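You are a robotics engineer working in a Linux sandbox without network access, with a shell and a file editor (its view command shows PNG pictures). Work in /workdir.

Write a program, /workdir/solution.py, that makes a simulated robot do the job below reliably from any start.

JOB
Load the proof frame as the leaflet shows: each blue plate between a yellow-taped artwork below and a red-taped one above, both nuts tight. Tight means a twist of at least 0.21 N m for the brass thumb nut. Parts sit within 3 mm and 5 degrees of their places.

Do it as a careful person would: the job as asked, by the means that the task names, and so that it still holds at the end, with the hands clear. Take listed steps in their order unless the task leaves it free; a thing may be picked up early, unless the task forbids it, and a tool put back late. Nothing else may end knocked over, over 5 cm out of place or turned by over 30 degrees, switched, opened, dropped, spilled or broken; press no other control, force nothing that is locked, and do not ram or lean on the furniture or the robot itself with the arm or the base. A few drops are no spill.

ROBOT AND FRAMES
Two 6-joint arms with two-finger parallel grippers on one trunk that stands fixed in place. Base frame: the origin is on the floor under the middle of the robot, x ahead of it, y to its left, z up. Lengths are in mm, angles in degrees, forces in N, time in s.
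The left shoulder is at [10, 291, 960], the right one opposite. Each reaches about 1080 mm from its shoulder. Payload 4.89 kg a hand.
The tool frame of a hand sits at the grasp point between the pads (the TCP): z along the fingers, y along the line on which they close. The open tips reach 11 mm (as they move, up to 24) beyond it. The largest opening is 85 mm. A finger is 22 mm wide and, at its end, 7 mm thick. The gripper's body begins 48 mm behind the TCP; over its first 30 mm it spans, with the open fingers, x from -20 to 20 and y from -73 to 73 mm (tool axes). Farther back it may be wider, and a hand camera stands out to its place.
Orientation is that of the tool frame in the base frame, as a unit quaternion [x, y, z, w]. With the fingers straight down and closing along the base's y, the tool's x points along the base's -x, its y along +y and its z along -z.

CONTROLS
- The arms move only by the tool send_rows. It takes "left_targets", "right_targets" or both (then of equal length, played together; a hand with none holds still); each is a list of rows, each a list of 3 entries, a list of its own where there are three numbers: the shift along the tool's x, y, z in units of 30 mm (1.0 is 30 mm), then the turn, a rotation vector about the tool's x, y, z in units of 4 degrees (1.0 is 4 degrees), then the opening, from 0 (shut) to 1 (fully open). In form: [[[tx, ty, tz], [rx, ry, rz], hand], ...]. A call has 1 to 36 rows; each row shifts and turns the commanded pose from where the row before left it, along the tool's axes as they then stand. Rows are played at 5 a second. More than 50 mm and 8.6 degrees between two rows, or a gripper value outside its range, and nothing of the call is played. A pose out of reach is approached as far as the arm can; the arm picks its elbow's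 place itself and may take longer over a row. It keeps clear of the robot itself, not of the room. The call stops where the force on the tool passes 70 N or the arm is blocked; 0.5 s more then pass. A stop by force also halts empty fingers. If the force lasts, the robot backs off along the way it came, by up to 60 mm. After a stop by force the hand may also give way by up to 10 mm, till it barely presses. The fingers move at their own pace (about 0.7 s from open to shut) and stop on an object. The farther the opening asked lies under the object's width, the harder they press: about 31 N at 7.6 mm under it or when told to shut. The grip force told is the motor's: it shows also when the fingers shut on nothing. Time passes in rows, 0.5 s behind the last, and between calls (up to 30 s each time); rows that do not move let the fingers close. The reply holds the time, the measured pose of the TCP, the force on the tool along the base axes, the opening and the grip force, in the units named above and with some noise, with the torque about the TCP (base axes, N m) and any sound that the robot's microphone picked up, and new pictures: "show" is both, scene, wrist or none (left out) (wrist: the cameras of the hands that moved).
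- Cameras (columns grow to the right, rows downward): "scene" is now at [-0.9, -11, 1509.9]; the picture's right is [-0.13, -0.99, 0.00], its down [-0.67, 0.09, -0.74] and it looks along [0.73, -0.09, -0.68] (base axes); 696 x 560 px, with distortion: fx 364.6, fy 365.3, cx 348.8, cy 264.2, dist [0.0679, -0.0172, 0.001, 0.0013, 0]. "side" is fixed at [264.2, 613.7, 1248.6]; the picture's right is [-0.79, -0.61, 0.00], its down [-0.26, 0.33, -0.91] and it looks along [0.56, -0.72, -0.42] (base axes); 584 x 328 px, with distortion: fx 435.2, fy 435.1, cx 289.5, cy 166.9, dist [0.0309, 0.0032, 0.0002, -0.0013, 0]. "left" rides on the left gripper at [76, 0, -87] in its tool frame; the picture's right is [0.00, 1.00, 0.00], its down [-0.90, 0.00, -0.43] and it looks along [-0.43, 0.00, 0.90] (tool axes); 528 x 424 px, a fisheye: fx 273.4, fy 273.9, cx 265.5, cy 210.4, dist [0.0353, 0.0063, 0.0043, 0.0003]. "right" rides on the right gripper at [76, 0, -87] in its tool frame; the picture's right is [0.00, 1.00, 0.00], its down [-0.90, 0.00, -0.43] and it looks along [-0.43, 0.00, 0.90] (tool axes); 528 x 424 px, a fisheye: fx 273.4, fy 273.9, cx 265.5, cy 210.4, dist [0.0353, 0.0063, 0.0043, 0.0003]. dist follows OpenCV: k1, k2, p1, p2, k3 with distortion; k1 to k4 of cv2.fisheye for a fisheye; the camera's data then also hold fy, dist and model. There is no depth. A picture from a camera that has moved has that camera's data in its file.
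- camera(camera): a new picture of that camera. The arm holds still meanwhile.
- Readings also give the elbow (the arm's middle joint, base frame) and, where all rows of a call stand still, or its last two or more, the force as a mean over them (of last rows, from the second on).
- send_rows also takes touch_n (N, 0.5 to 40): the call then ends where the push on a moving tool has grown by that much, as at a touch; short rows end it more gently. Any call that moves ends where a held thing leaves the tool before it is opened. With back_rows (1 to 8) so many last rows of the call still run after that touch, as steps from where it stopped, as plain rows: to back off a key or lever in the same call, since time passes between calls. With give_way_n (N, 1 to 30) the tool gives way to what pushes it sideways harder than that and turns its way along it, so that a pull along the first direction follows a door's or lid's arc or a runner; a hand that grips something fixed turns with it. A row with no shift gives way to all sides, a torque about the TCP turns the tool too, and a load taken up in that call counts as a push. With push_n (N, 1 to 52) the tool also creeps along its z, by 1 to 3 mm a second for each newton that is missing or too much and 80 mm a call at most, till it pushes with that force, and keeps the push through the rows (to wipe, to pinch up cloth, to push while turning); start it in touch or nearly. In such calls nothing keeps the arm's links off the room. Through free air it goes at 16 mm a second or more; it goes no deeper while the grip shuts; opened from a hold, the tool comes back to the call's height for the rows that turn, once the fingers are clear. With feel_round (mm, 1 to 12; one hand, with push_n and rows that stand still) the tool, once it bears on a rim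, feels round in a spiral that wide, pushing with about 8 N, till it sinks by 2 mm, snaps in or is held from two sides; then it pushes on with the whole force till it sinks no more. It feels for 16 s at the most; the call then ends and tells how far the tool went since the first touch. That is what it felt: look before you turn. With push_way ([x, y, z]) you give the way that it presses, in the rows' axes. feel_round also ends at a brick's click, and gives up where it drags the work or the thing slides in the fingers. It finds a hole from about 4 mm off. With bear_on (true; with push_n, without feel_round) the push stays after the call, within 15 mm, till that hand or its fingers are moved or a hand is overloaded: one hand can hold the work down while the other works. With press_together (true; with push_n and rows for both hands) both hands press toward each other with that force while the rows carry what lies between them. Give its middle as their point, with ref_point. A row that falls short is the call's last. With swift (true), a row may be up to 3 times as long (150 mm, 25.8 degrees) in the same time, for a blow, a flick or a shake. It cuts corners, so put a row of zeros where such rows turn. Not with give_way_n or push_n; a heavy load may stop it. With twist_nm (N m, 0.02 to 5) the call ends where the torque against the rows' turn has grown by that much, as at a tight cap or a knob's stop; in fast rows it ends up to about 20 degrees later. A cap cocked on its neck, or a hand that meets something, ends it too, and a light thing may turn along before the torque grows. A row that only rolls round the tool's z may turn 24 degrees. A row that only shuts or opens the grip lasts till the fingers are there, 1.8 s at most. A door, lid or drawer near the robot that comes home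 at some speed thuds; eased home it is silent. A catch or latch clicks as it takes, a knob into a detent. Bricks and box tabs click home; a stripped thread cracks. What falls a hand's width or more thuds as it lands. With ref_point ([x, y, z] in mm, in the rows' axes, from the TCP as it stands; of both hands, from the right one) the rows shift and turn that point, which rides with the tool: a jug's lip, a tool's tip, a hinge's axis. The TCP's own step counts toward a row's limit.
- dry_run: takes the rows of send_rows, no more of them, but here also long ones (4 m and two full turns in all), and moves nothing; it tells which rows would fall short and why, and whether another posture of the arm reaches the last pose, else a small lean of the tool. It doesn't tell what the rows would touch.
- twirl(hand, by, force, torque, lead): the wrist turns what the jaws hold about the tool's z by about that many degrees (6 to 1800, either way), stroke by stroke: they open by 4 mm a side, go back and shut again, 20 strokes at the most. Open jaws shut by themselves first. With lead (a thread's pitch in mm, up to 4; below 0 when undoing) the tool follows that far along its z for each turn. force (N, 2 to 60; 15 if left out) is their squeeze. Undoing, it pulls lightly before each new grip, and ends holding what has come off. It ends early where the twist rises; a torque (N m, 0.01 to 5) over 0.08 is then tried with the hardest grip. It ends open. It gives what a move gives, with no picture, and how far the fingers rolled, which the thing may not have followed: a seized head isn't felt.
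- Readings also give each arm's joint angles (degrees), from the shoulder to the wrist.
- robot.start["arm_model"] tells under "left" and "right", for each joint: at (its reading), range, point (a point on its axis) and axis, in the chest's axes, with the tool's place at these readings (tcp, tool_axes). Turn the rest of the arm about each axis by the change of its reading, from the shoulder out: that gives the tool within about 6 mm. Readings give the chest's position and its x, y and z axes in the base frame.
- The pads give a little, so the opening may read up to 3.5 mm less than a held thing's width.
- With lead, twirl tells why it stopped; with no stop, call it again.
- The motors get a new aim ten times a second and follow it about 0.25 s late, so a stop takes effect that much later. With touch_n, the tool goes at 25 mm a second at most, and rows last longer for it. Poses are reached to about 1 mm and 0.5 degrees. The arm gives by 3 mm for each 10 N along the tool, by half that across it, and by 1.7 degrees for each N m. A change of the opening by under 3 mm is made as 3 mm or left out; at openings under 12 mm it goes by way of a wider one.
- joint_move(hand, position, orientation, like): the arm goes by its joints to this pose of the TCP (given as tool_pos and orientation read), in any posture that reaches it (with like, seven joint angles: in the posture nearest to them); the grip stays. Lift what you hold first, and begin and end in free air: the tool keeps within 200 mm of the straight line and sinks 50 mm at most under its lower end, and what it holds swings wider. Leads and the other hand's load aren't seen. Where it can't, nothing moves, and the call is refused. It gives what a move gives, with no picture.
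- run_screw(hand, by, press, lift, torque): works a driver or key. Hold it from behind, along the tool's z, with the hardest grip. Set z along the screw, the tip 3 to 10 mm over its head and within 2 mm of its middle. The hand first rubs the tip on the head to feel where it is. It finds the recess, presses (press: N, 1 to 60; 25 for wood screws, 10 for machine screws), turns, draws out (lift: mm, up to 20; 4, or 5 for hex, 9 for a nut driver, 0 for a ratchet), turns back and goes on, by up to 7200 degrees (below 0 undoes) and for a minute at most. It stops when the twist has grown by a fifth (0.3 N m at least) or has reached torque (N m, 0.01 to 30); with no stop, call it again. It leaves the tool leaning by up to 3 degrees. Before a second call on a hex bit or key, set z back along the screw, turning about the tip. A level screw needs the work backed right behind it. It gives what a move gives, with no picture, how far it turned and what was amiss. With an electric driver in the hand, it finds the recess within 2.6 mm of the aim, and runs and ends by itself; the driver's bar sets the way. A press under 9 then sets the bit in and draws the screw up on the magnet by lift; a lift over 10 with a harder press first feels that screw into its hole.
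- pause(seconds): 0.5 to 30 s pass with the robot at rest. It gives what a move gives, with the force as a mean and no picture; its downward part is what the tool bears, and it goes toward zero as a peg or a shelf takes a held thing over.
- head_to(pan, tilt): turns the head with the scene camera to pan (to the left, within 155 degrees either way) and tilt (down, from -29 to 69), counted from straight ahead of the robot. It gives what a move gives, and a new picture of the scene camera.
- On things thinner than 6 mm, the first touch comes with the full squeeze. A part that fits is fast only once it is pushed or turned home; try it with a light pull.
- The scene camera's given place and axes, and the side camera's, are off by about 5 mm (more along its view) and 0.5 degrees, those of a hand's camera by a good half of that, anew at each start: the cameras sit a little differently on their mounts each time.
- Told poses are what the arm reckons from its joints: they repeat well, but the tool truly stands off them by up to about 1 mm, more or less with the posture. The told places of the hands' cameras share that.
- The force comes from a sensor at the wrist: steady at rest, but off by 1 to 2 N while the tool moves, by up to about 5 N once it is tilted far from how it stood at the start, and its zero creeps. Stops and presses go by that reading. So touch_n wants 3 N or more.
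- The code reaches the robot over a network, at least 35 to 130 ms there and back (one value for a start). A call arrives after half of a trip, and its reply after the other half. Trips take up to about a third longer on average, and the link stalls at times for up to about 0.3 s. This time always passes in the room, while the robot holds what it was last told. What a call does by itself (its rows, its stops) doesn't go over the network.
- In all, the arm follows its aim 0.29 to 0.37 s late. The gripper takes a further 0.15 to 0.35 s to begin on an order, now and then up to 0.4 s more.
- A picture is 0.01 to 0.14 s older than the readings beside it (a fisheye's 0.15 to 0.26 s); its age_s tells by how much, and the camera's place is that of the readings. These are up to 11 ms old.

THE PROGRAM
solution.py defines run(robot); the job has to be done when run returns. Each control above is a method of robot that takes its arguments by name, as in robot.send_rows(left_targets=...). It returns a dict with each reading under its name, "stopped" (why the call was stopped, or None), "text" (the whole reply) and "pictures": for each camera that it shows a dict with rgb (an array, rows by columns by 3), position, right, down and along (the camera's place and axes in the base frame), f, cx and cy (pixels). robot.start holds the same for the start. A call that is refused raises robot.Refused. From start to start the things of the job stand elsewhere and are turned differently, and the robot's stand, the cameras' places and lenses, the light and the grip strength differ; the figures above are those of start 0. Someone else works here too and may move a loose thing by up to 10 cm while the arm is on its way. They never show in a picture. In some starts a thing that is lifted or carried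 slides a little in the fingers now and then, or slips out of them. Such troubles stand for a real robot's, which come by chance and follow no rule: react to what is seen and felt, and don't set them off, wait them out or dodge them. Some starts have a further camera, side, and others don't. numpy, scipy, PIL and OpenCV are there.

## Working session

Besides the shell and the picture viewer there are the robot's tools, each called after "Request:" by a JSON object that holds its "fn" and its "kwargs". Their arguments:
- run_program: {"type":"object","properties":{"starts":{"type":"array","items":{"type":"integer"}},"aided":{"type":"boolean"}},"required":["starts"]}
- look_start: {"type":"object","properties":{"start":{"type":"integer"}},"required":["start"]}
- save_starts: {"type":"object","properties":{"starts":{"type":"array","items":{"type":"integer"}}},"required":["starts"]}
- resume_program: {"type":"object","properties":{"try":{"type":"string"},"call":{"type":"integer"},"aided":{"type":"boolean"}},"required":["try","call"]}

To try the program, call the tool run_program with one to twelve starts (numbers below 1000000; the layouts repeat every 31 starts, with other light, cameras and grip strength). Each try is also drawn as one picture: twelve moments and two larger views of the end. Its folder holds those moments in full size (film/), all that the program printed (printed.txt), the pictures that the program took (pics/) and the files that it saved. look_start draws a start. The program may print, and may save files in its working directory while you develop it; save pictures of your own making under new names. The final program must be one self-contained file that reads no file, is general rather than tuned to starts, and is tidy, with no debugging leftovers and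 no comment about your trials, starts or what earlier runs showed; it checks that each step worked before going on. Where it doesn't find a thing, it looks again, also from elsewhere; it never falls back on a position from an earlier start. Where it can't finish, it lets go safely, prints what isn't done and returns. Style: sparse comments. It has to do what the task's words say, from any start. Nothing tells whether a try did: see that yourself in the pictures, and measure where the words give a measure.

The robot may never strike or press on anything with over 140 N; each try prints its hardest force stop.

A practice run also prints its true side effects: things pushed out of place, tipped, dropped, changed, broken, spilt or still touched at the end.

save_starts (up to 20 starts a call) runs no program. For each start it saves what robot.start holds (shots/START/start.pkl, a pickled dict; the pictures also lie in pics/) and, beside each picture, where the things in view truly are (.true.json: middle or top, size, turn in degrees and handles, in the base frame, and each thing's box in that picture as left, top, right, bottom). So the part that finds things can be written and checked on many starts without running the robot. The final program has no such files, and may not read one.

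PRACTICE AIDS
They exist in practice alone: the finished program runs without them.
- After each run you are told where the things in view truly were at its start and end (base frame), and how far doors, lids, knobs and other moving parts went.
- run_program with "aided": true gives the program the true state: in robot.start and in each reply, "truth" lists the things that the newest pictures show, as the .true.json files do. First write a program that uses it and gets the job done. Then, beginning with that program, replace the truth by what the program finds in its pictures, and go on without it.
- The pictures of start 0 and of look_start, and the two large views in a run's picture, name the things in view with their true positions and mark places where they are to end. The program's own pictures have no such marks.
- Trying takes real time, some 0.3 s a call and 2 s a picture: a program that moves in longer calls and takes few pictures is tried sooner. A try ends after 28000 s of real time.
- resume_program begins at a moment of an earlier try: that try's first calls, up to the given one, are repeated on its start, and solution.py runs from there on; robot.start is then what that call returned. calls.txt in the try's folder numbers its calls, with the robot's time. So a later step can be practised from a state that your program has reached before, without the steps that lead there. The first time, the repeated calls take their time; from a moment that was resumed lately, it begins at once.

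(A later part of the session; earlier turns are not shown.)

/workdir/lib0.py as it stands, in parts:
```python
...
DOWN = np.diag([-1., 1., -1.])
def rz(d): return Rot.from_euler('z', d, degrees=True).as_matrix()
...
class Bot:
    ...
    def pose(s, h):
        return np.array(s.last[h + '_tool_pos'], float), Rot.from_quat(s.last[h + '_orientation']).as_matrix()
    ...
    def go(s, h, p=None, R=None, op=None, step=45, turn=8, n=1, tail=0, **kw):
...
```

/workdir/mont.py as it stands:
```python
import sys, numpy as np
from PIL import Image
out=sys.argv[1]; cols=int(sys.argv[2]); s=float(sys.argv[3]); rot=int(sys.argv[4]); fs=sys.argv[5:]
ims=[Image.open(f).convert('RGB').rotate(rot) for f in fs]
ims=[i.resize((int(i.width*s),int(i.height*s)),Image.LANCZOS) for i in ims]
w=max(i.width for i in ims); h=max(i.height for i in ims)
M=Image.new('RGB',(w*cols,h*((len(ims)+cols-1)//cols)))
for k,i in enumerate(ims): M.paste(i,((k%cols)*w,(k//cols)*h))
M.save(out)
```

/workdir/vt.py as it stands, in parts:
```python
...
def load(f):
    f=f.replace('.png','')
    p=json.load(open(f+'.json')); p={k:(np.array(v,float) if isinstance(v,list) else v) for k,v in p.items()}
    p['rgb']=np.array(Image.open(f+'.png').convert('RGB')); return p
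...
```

View /workdir/tmp/a.png

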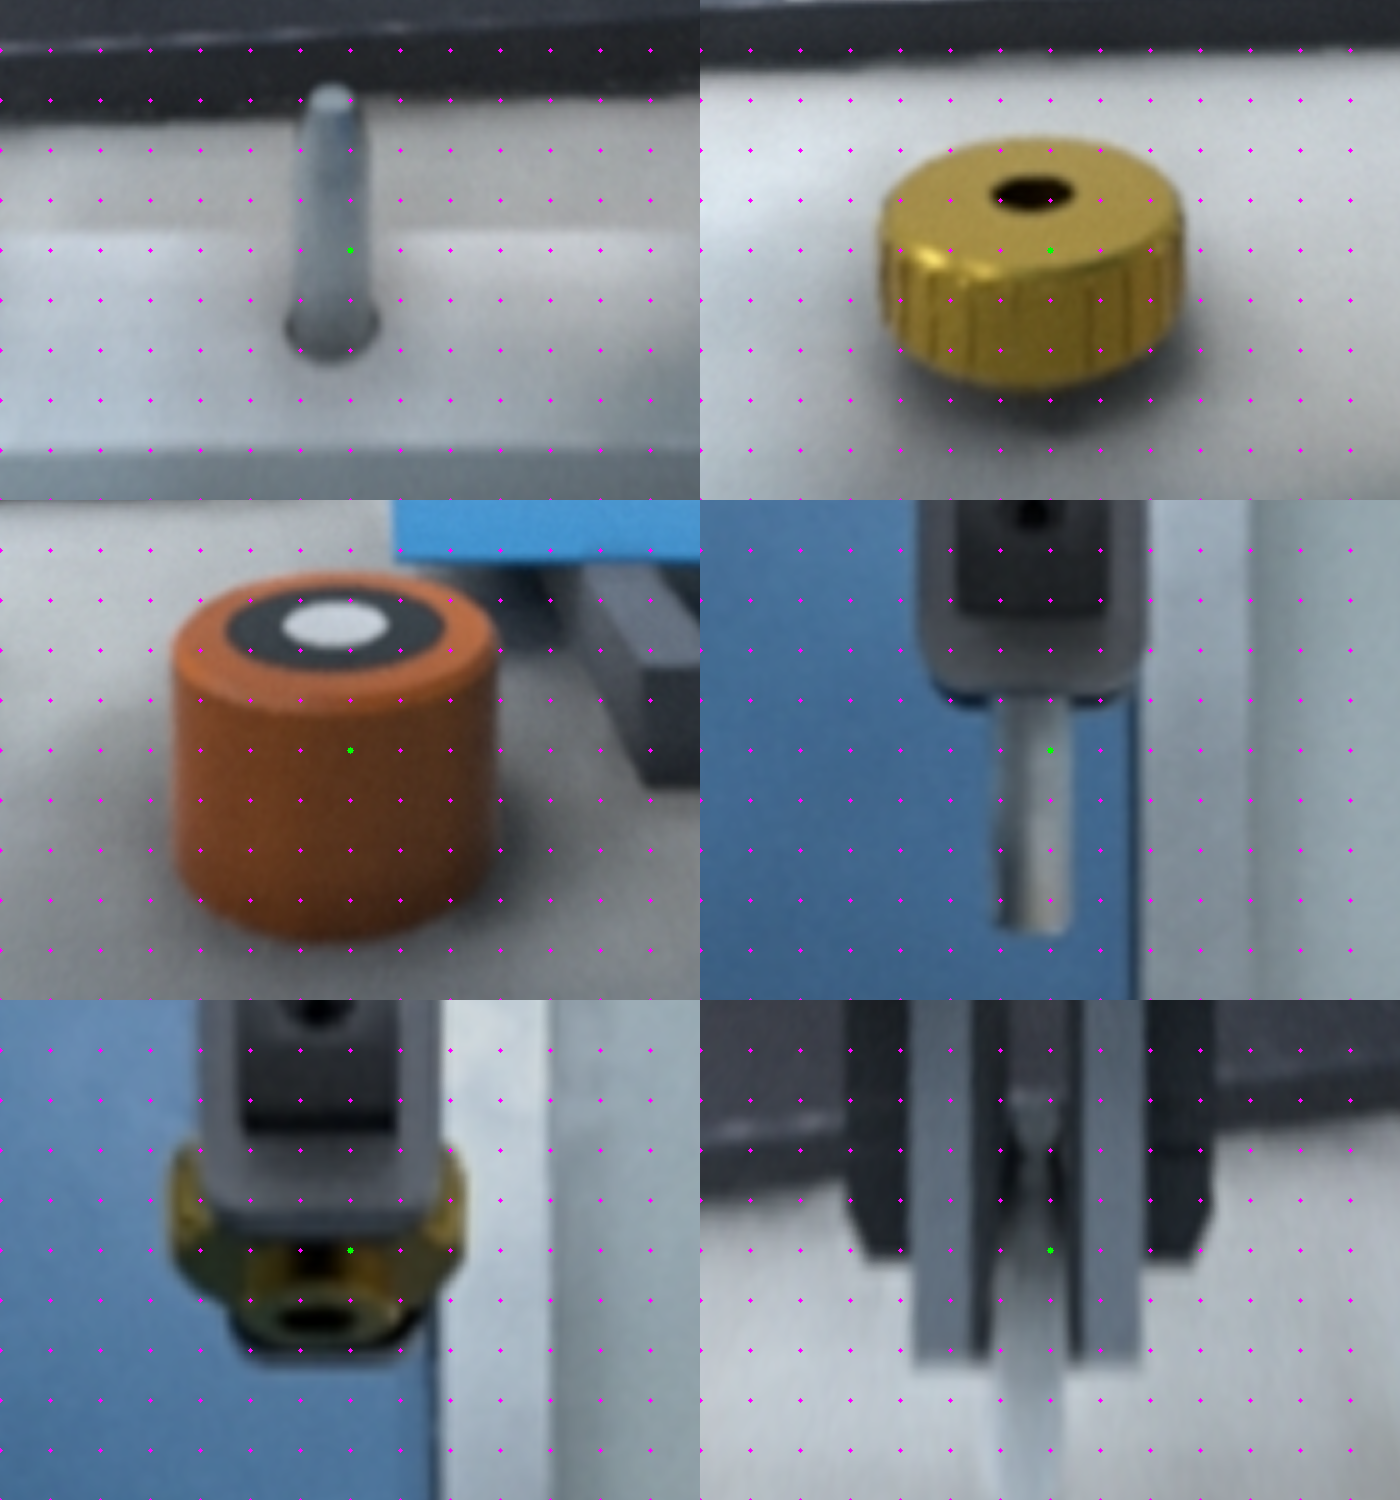

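```bash
cd /workdir; python3 - <<'E'
import pickle,numpy as np
for s in range(16):
    st=pickle.load(open(f'shots/{s}/start.pkl','rb'))
    out=[]
    for h in ('left','right'):
        m=st['arm_model'][h]; P=np.array(m['point']); A=np.array(m['axis']); n=A[1]
        lat=(P-P[0])@n
        pl=P-np.outer(lat,n)
        out.append((P[0].tolist(),lat.round(0).tolist(),np.linalg.norm(pl[3]-pl[1]).round(1),np.linalg.norm(pl[4]-pl[3]).round(1),np.linalg.norm(np.array(m['tcp'])-P[6]).round(1)))
    p=st['pictures']
    print(s,out[1] if s<3 else out[1][0],[(c,p[c]['rgb'].shape[:2],p[c]['f']) for c in p], p['scene']['position'])
E
python3 - <<'E'
import json,numpy as np,pickle
from scipy.spatial.transform import Rotation as Rot
for s in range(16):
    st=pickle.load(open(f'/workdir/shots/{s}/start.pkl','rb'))
    o=[]
    for h in ('left','right'):
        R=Rot.from_quat(st[h+'_orientation']).as_matrix(); p=st['pictures'][h]
        o.append(((R.T@(p['position']-st[h+'_tool_pos'])).round(1).tolist(),(R.T@p['along']).round(3).tolist()))
    print(s,o)
E
python3 mont.py tmp/a.png 4 0.8 180 shots/{1,2,3,4,5,6,7,8,9,10,11,12,13,14,15,0}/pics/000_left.png
```

```text
0 ([60.0, -420.0, 0.0], [0.0, 138.0, 138.0, 7.0, 7.0, 134.0, 134.0], np.float64(425.0), np.float64(391.9), np.float64(142.0)) [('scene', (560, 696), 364.6), ('right', (424, 528), 273.4), ('left', (424, 528), 273.4), ('side', (328, 584), 435.2)] [-9.0000e-01 -1.1000e+01  1.5099e+03]
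1 ([60.0, -420.0, 0.0], [0.0, 138.0, 138.0, 7.0, 7.0, 134.0, 134.0], np.float64(425.0), np.float64(392.0), np.float64(142.1)) [('scene', (560, 696), 336.4), ('right', (424, 528), 273.4), ('left', (424, 528), 273.4), ('side', (328, 584), 409.1)] [  -5.4  -14.  1503.3]
2 ([60.0, -420.0, 0.0], [0.0, 138.0, 138.0, 7.0, 7.0, 134.0, 134.0], np.float64(425.0), np.float64(391.9), np.float64(142.0)) [('scene', (560, 696), 299.1), ('right', (424, 528), 273.4), ('left', (424, 528), 273.4), ('side', (328, 584), 441.7)] [-1.4000e+00 -6.4000e+00  1.5082e+03]
3 [60.0, -420.0, 0.0] [('scene', (560, 696), 274.5), ('right', (424, 528), 273.4), ('left', (424, 528), 273.4), ('side', (328, 584), 441.7)] [-1.400e+00 -1.030e+01  1.509e+03]
4 [60.0, -420.0, 0.0] [('scene', (560, 696), 340.5), ('right', (424, 528), 273.4), ('left', (424, 528), 273.4), ('side', (328, 584), 441.7)] [ 1.2000e+00 -4.6000e+00  1.5133e+03]
5 [60.0, -420.0, 0.0] [('scene', (560, 696), 264.9), ('right', (424, 528), 273.4), ('left', (424, 528), 273.4), ('side', (328, 584), 441.7)] [  -4.8  -23.  1507.4]
6 [60.0, -420.0, 0.0] [('scene', (560, 696), 306.2), ('right', (424, 528), 273.4), ('left', (424, 528), 273.4), ('side', (328, 584), 441.7)] [-9.00e-01 -1.07e+01  1.51e+03]
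7 [60.0, -420.0, 0.0] [('scene', (560, 696), 274.8), ('right', (424, 528), 273.4), ('left', (424, 528), 273.4), ('side', (328, 584), 441.7)] [  -2.3  -18.9 1510. ]
8 [60.0, -420.0, 0.0] [('scene', (560, 696), 302.0), ('right', (424, 528), 273.4), ('left', (424, 528), 273.4), ('side', (328, 584), 441.7)] [  -2.2  -16.3 1509.4]
9 [60.0, -420.0, 0.0] [('scene', (560, 696), 278.8), ('right', (424, 528), 273.4), ('left', (424, 528), 273.4), ('side', (328, 584), 441.7)] [  -1.8  -11.1 1508.5]
10 [60.0, -420.0, 0.0] [('scene', (560, 696), 281.9), ('right', (424, 528), 273.4), ('left', (424, 528), 273.4), ('side', (328, 584), 441.7)] [  -2.4  -22.3 1511.7]
11 [60.0, -420.0, 0.0] [('scene', (560, 696), 260.3), ('right', (424, 528), 273.4), ('left', (424, 528), 273.4), ('side', (328, 584), 441.7)] [ 4.0000e-01 -1.5800e+01  1.5143e+03]
12 [60.0, -420.0, 0.0] [('scene', (560, 696), 301.5), ('right', (424, 528), 273.4), ('left', (424, 528), 273.4), ('side', (328, 584), 441.7)] [  -3.3  -15.4 1507.1]
13 [60.0, -420.0, 0.0] [('scene', (560, 696), 366.0), ('right', (424, 528), 273.4), ('left', (424, 528), 273.4), ('side', (328, 584), 441.7)] [   3.9  -10.5 1520.6]
14 [60.0, -420.0, 0.0] [('scene', (560, 696), 324.8), ('right', (424, 528), 273.4), ('left', (424, 528), 273.4), ('side', (328, 584), 441.7)] [   1.9  -19.9 1519.7]
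15 [60.0, -420.0, 0.0] [('scene', (560, 696), 319.7), ('right', (424, 528), 273.4), ('left', (424, 528), 273.4), ('side', (328, 584), 441.7)] [  -6.7  -27.  1506.5]
0 [([76.1, -0.6, -86.4], [-0.432, -0.001, 0.902]), ([77.3, -0.3, -87.3], [-0.432, -0.001, 0.902])]
1 [([76.5, -0.5, -86.3], [-0.429, -0.001, 0.903]), ([76.9, 0.6, -87.2], [-0.429, 0.0, 0.903])]
2 [([76.0, 0.2, -86.4], [-0.431, -0.0, 0.902]), ([75.7, -0.7, -87.3], [-0.43, 0.001, 0.903])]
3 [([76.8, 0.3, -86.5], [-0.43, -0.001, 0.903]), ([75.7, 0.5, -87.0], [-0.429, -0.002, 0.903])]
4 [([76.2, -0.5, -86.2], [-0.43, -0.001, 0.903]), ([77.3, 0.2, -87.1], [-0.43, -0.001, 0.903])]
5 [([75.8, 0.4, -86.4], [-0.432, 0.001, 0.902]), ([76.1, -0.8, -86.9], [-0.432, -0.0, 0.902])]
6 [([76.7, -0.4, -86.5], [-0.43, -0.001, 0.903]), ([77.1, 0.5, -87.3], [-0.429, -0.0, 0.903])]
7 [([76.7, 0.6, -86.3], [-0.432, 0.001, 0.902]), ([75.4, 0.5, -87.7], [-0.43, 0.001, 0.903])]
8 [([76.6, 0.7, -86.4], [-0.432, 0.0, 0.902]), ([75.6, 0.5, -87.1], [-0.433, 0.0, 0.902])]
9 [([75.8, 0.1, -86.7], [-0.433, -0.001, 0.902]), ([76.5, -0.9, -87.2], [-0.432, 0.0, 0.902])]
10 [([76.7, -0.6, -86.3], [-0.43, 0.001, 0.903]), ([77.0, 0.5, -87.1], [-0.43, 0.001, 0.903])]
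11 [([76.0, -0.1, -86.4], [-0.43, 0.0, 0.903]), ([76.3, -0.7, -87.1], [-0.43, 0.001, 0.903])]
12 [([76.3, -0.4, -86.7], [-0.43, -0.001, 0.903]), ([77.0, 0.2, -86.7], [-0.43, -0.002, 0.903])]
13 [([76.8, -0.3, -86.2], [-0.43, 0.001, 0.903]), ([76.8, 0.7, -87.2], [-0.43, 0.001, 0.903])]
14 [([76.8, 0.2, -86.4], [-0.429, 0.0, 0.903]), ([75.8, 0.7, -87.3], [-0.43, 0.001, 0.903])]
15 [([76.7, 0.5, -86.2], [-0.432, -0.0, 0.902]), ([75.6, 0.4, -87.3], [-0.432, 0.001, 0.902])]
```

View /workdir/tmp/a.png

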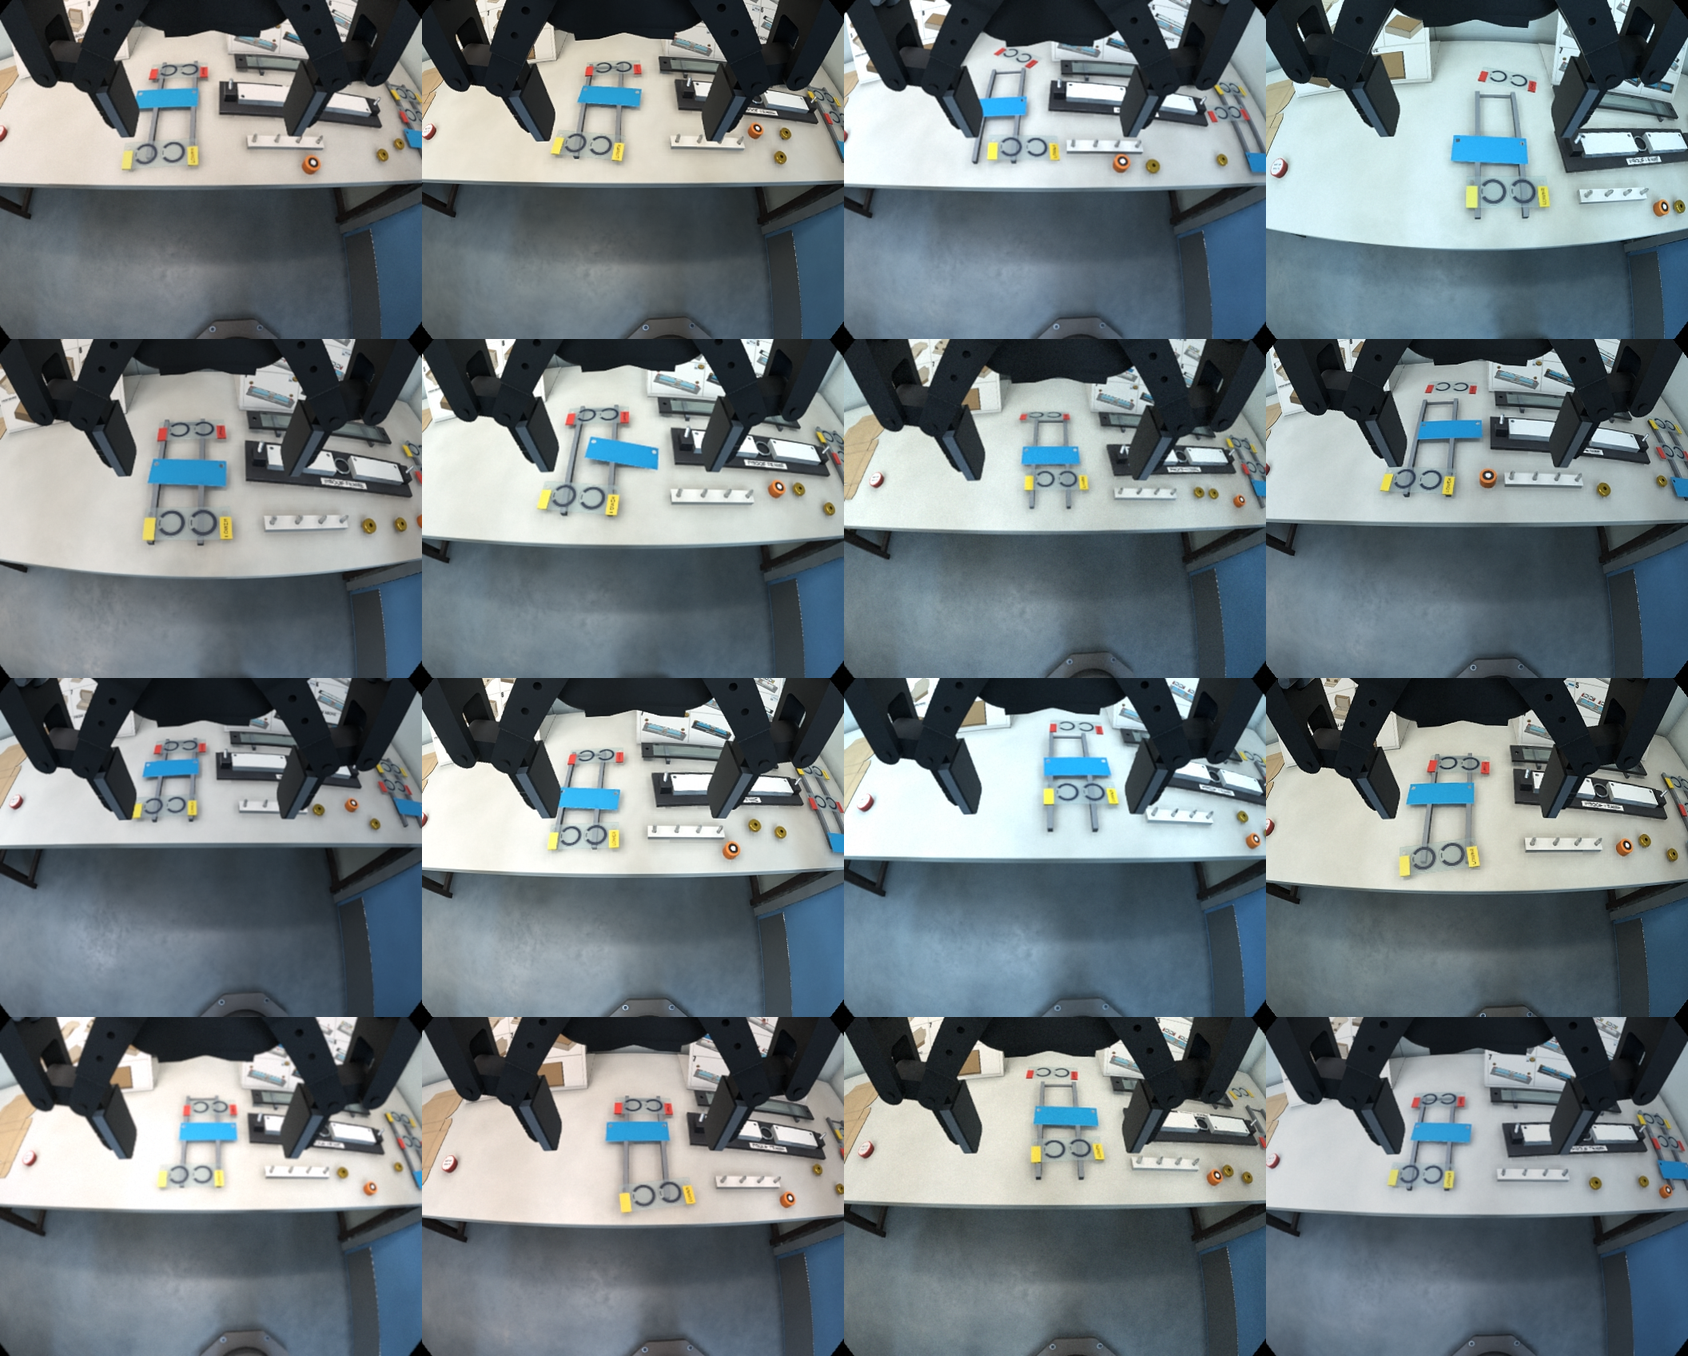

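```bash
cd /workdir; cat >> lib0.py <<'E'

def wrist(h,p,R):
    s=1 if h=='left' else -1
    W=p-242*R[:,2]; d=W[:2]-[60,420*s]; r=np.linalg.norm(d)
    a=np.arctan2(d[1],d[0])+s*np.arcsin(134/r)
    f=np.array([np.cos(a),np.sin(a),0]); n=np.array([-f[1],f[0],0])*-s
    ax=np.cross(n,R[:,2]); ax/=np.linalg.norm(ax); ax*=np.sign(ax@f)
    w1=W-100*ax
    return W,np.hypot((w1[:2]-[60,420*s])@f,w1[2]-960)
def lean(v): return Rot.from_rotvec([-v[1],v[0],0],degrees=True).as_matrix()
def ok_pose(h,p,yaw,ymin,extra=(0,0)):
    best=None
    for lx in range(0,-45,-5):
        for ly in range(-40,45,5):
            R=lean((lx+extra[0],ly+extra[1]))@rz(yaw)@DOWN
            W,d=wrist(h,np.array(p,float),R)
            c=np.hypot(lx,ly)
            if d<805 and W[1]>ymin and (best is None or c<best[0]): best=(c,R)
    return best[1]
E
cat lib0.py > solution.py; cat >> solution.py <<'E'

def run(robot):
    b = Bot(robot)
    T=robot.start['truth']; T=T['things'] if isinstance(T,dict) else T
    def get(n): return [np.array(t['centre']) for t in T if n in t['name']]
    lid=get('lid')[0]; base=get('base')[0]; ymin=lid[1]-265
    out=[]
    def view(h,p,yaw,tag,extra=(0,0),op=85):
        R=ok_pose(h,p,yaw,ymin,extra)
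        p0,R0=b.pose(h)
        if abs(Rot.from_matrix(R@R0.T).magnitude())>2.2: b.go(h,(p0+p)/2,ok_pose(h,(p0+p)/2,0,ymin))
        r=b.go(h,p,R,op=op,tail=3)
        r=robot.camera(camera=h); pic=r['pictures'][h]
        out.append(dict(tag=tag,hand=h,pic=pic,truth=r['truth'],read={k:v for k,v in b.last.items() if k not in ('pictures','truth')}))
    b.go('left',[450,500,1000],DOWN)
    b.go('right',[330,-330,800],DOWN,tail=2)
    r=robot.camera(camera='scene'); out.append(dict(tag='scene',hand=None,pic=r['pictures']['scene'],truth=r['truth'],read=None))
    b.go('right',[500,-330,1000],DOWN)
    for h,sg in (('right',-1),('left',1)):
        view(h,[lid[0]-120,lid[1]+sg*250,1000],0,'survey')
        view(h,[lid[0]-160,lid[1]+sg*60,1000],0,'survey')
        c=base+[0,sg*95 if h=='right' else 120,0]
        for yaw,z,ex in ((0,850,(0,0)),(-90,850,(0,0)),(90,850,(0,0)),(0,930,(0,0)),(0,850,(-20,0)),(-90,850,(0,-20*sg*0-20 if h=='right' else 20))):
            view(h,[c[0],c[1],z],yaw,'cal',ex)
        for t in T:
            p=np.array(t['centre'])
            if 'art' in t['name'] or 'plate' in t['name']:
                if (p[1]-lid[1])*sg>0: view(h,[min(p[0],lid[0]+40),p[1],845],90 if h=='right' else -90,t['name'],op=68)
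        if h=='right':
            for n in ('nut','meter'):
                for p in get(n): view(h,[p[0],p[1],835],0,n,op=50)
            view(h,[lid[0]-240,lid[1]+110,835],0,'pins',op=30)
            view(h,[lid[0]-240,lid[1]+110,835],0,'pins',op=85)
            view(h,[lid[0]-240,lid[1]+110,835],80,'pins',op=85)
            for dy,yaw in ((0,0),(120,0),(-120,0),(0,90)):
                view(h,[lid[0]-10,lid[1]+dy,845],yaw,'lid')
            b.go(h,[700,-330,1000],DOWN); b.go('right',[450,-330,950],DOWN)
    pickle.dump(out,open('data.pkl','wb'))
E
```

```text
(no output)
```

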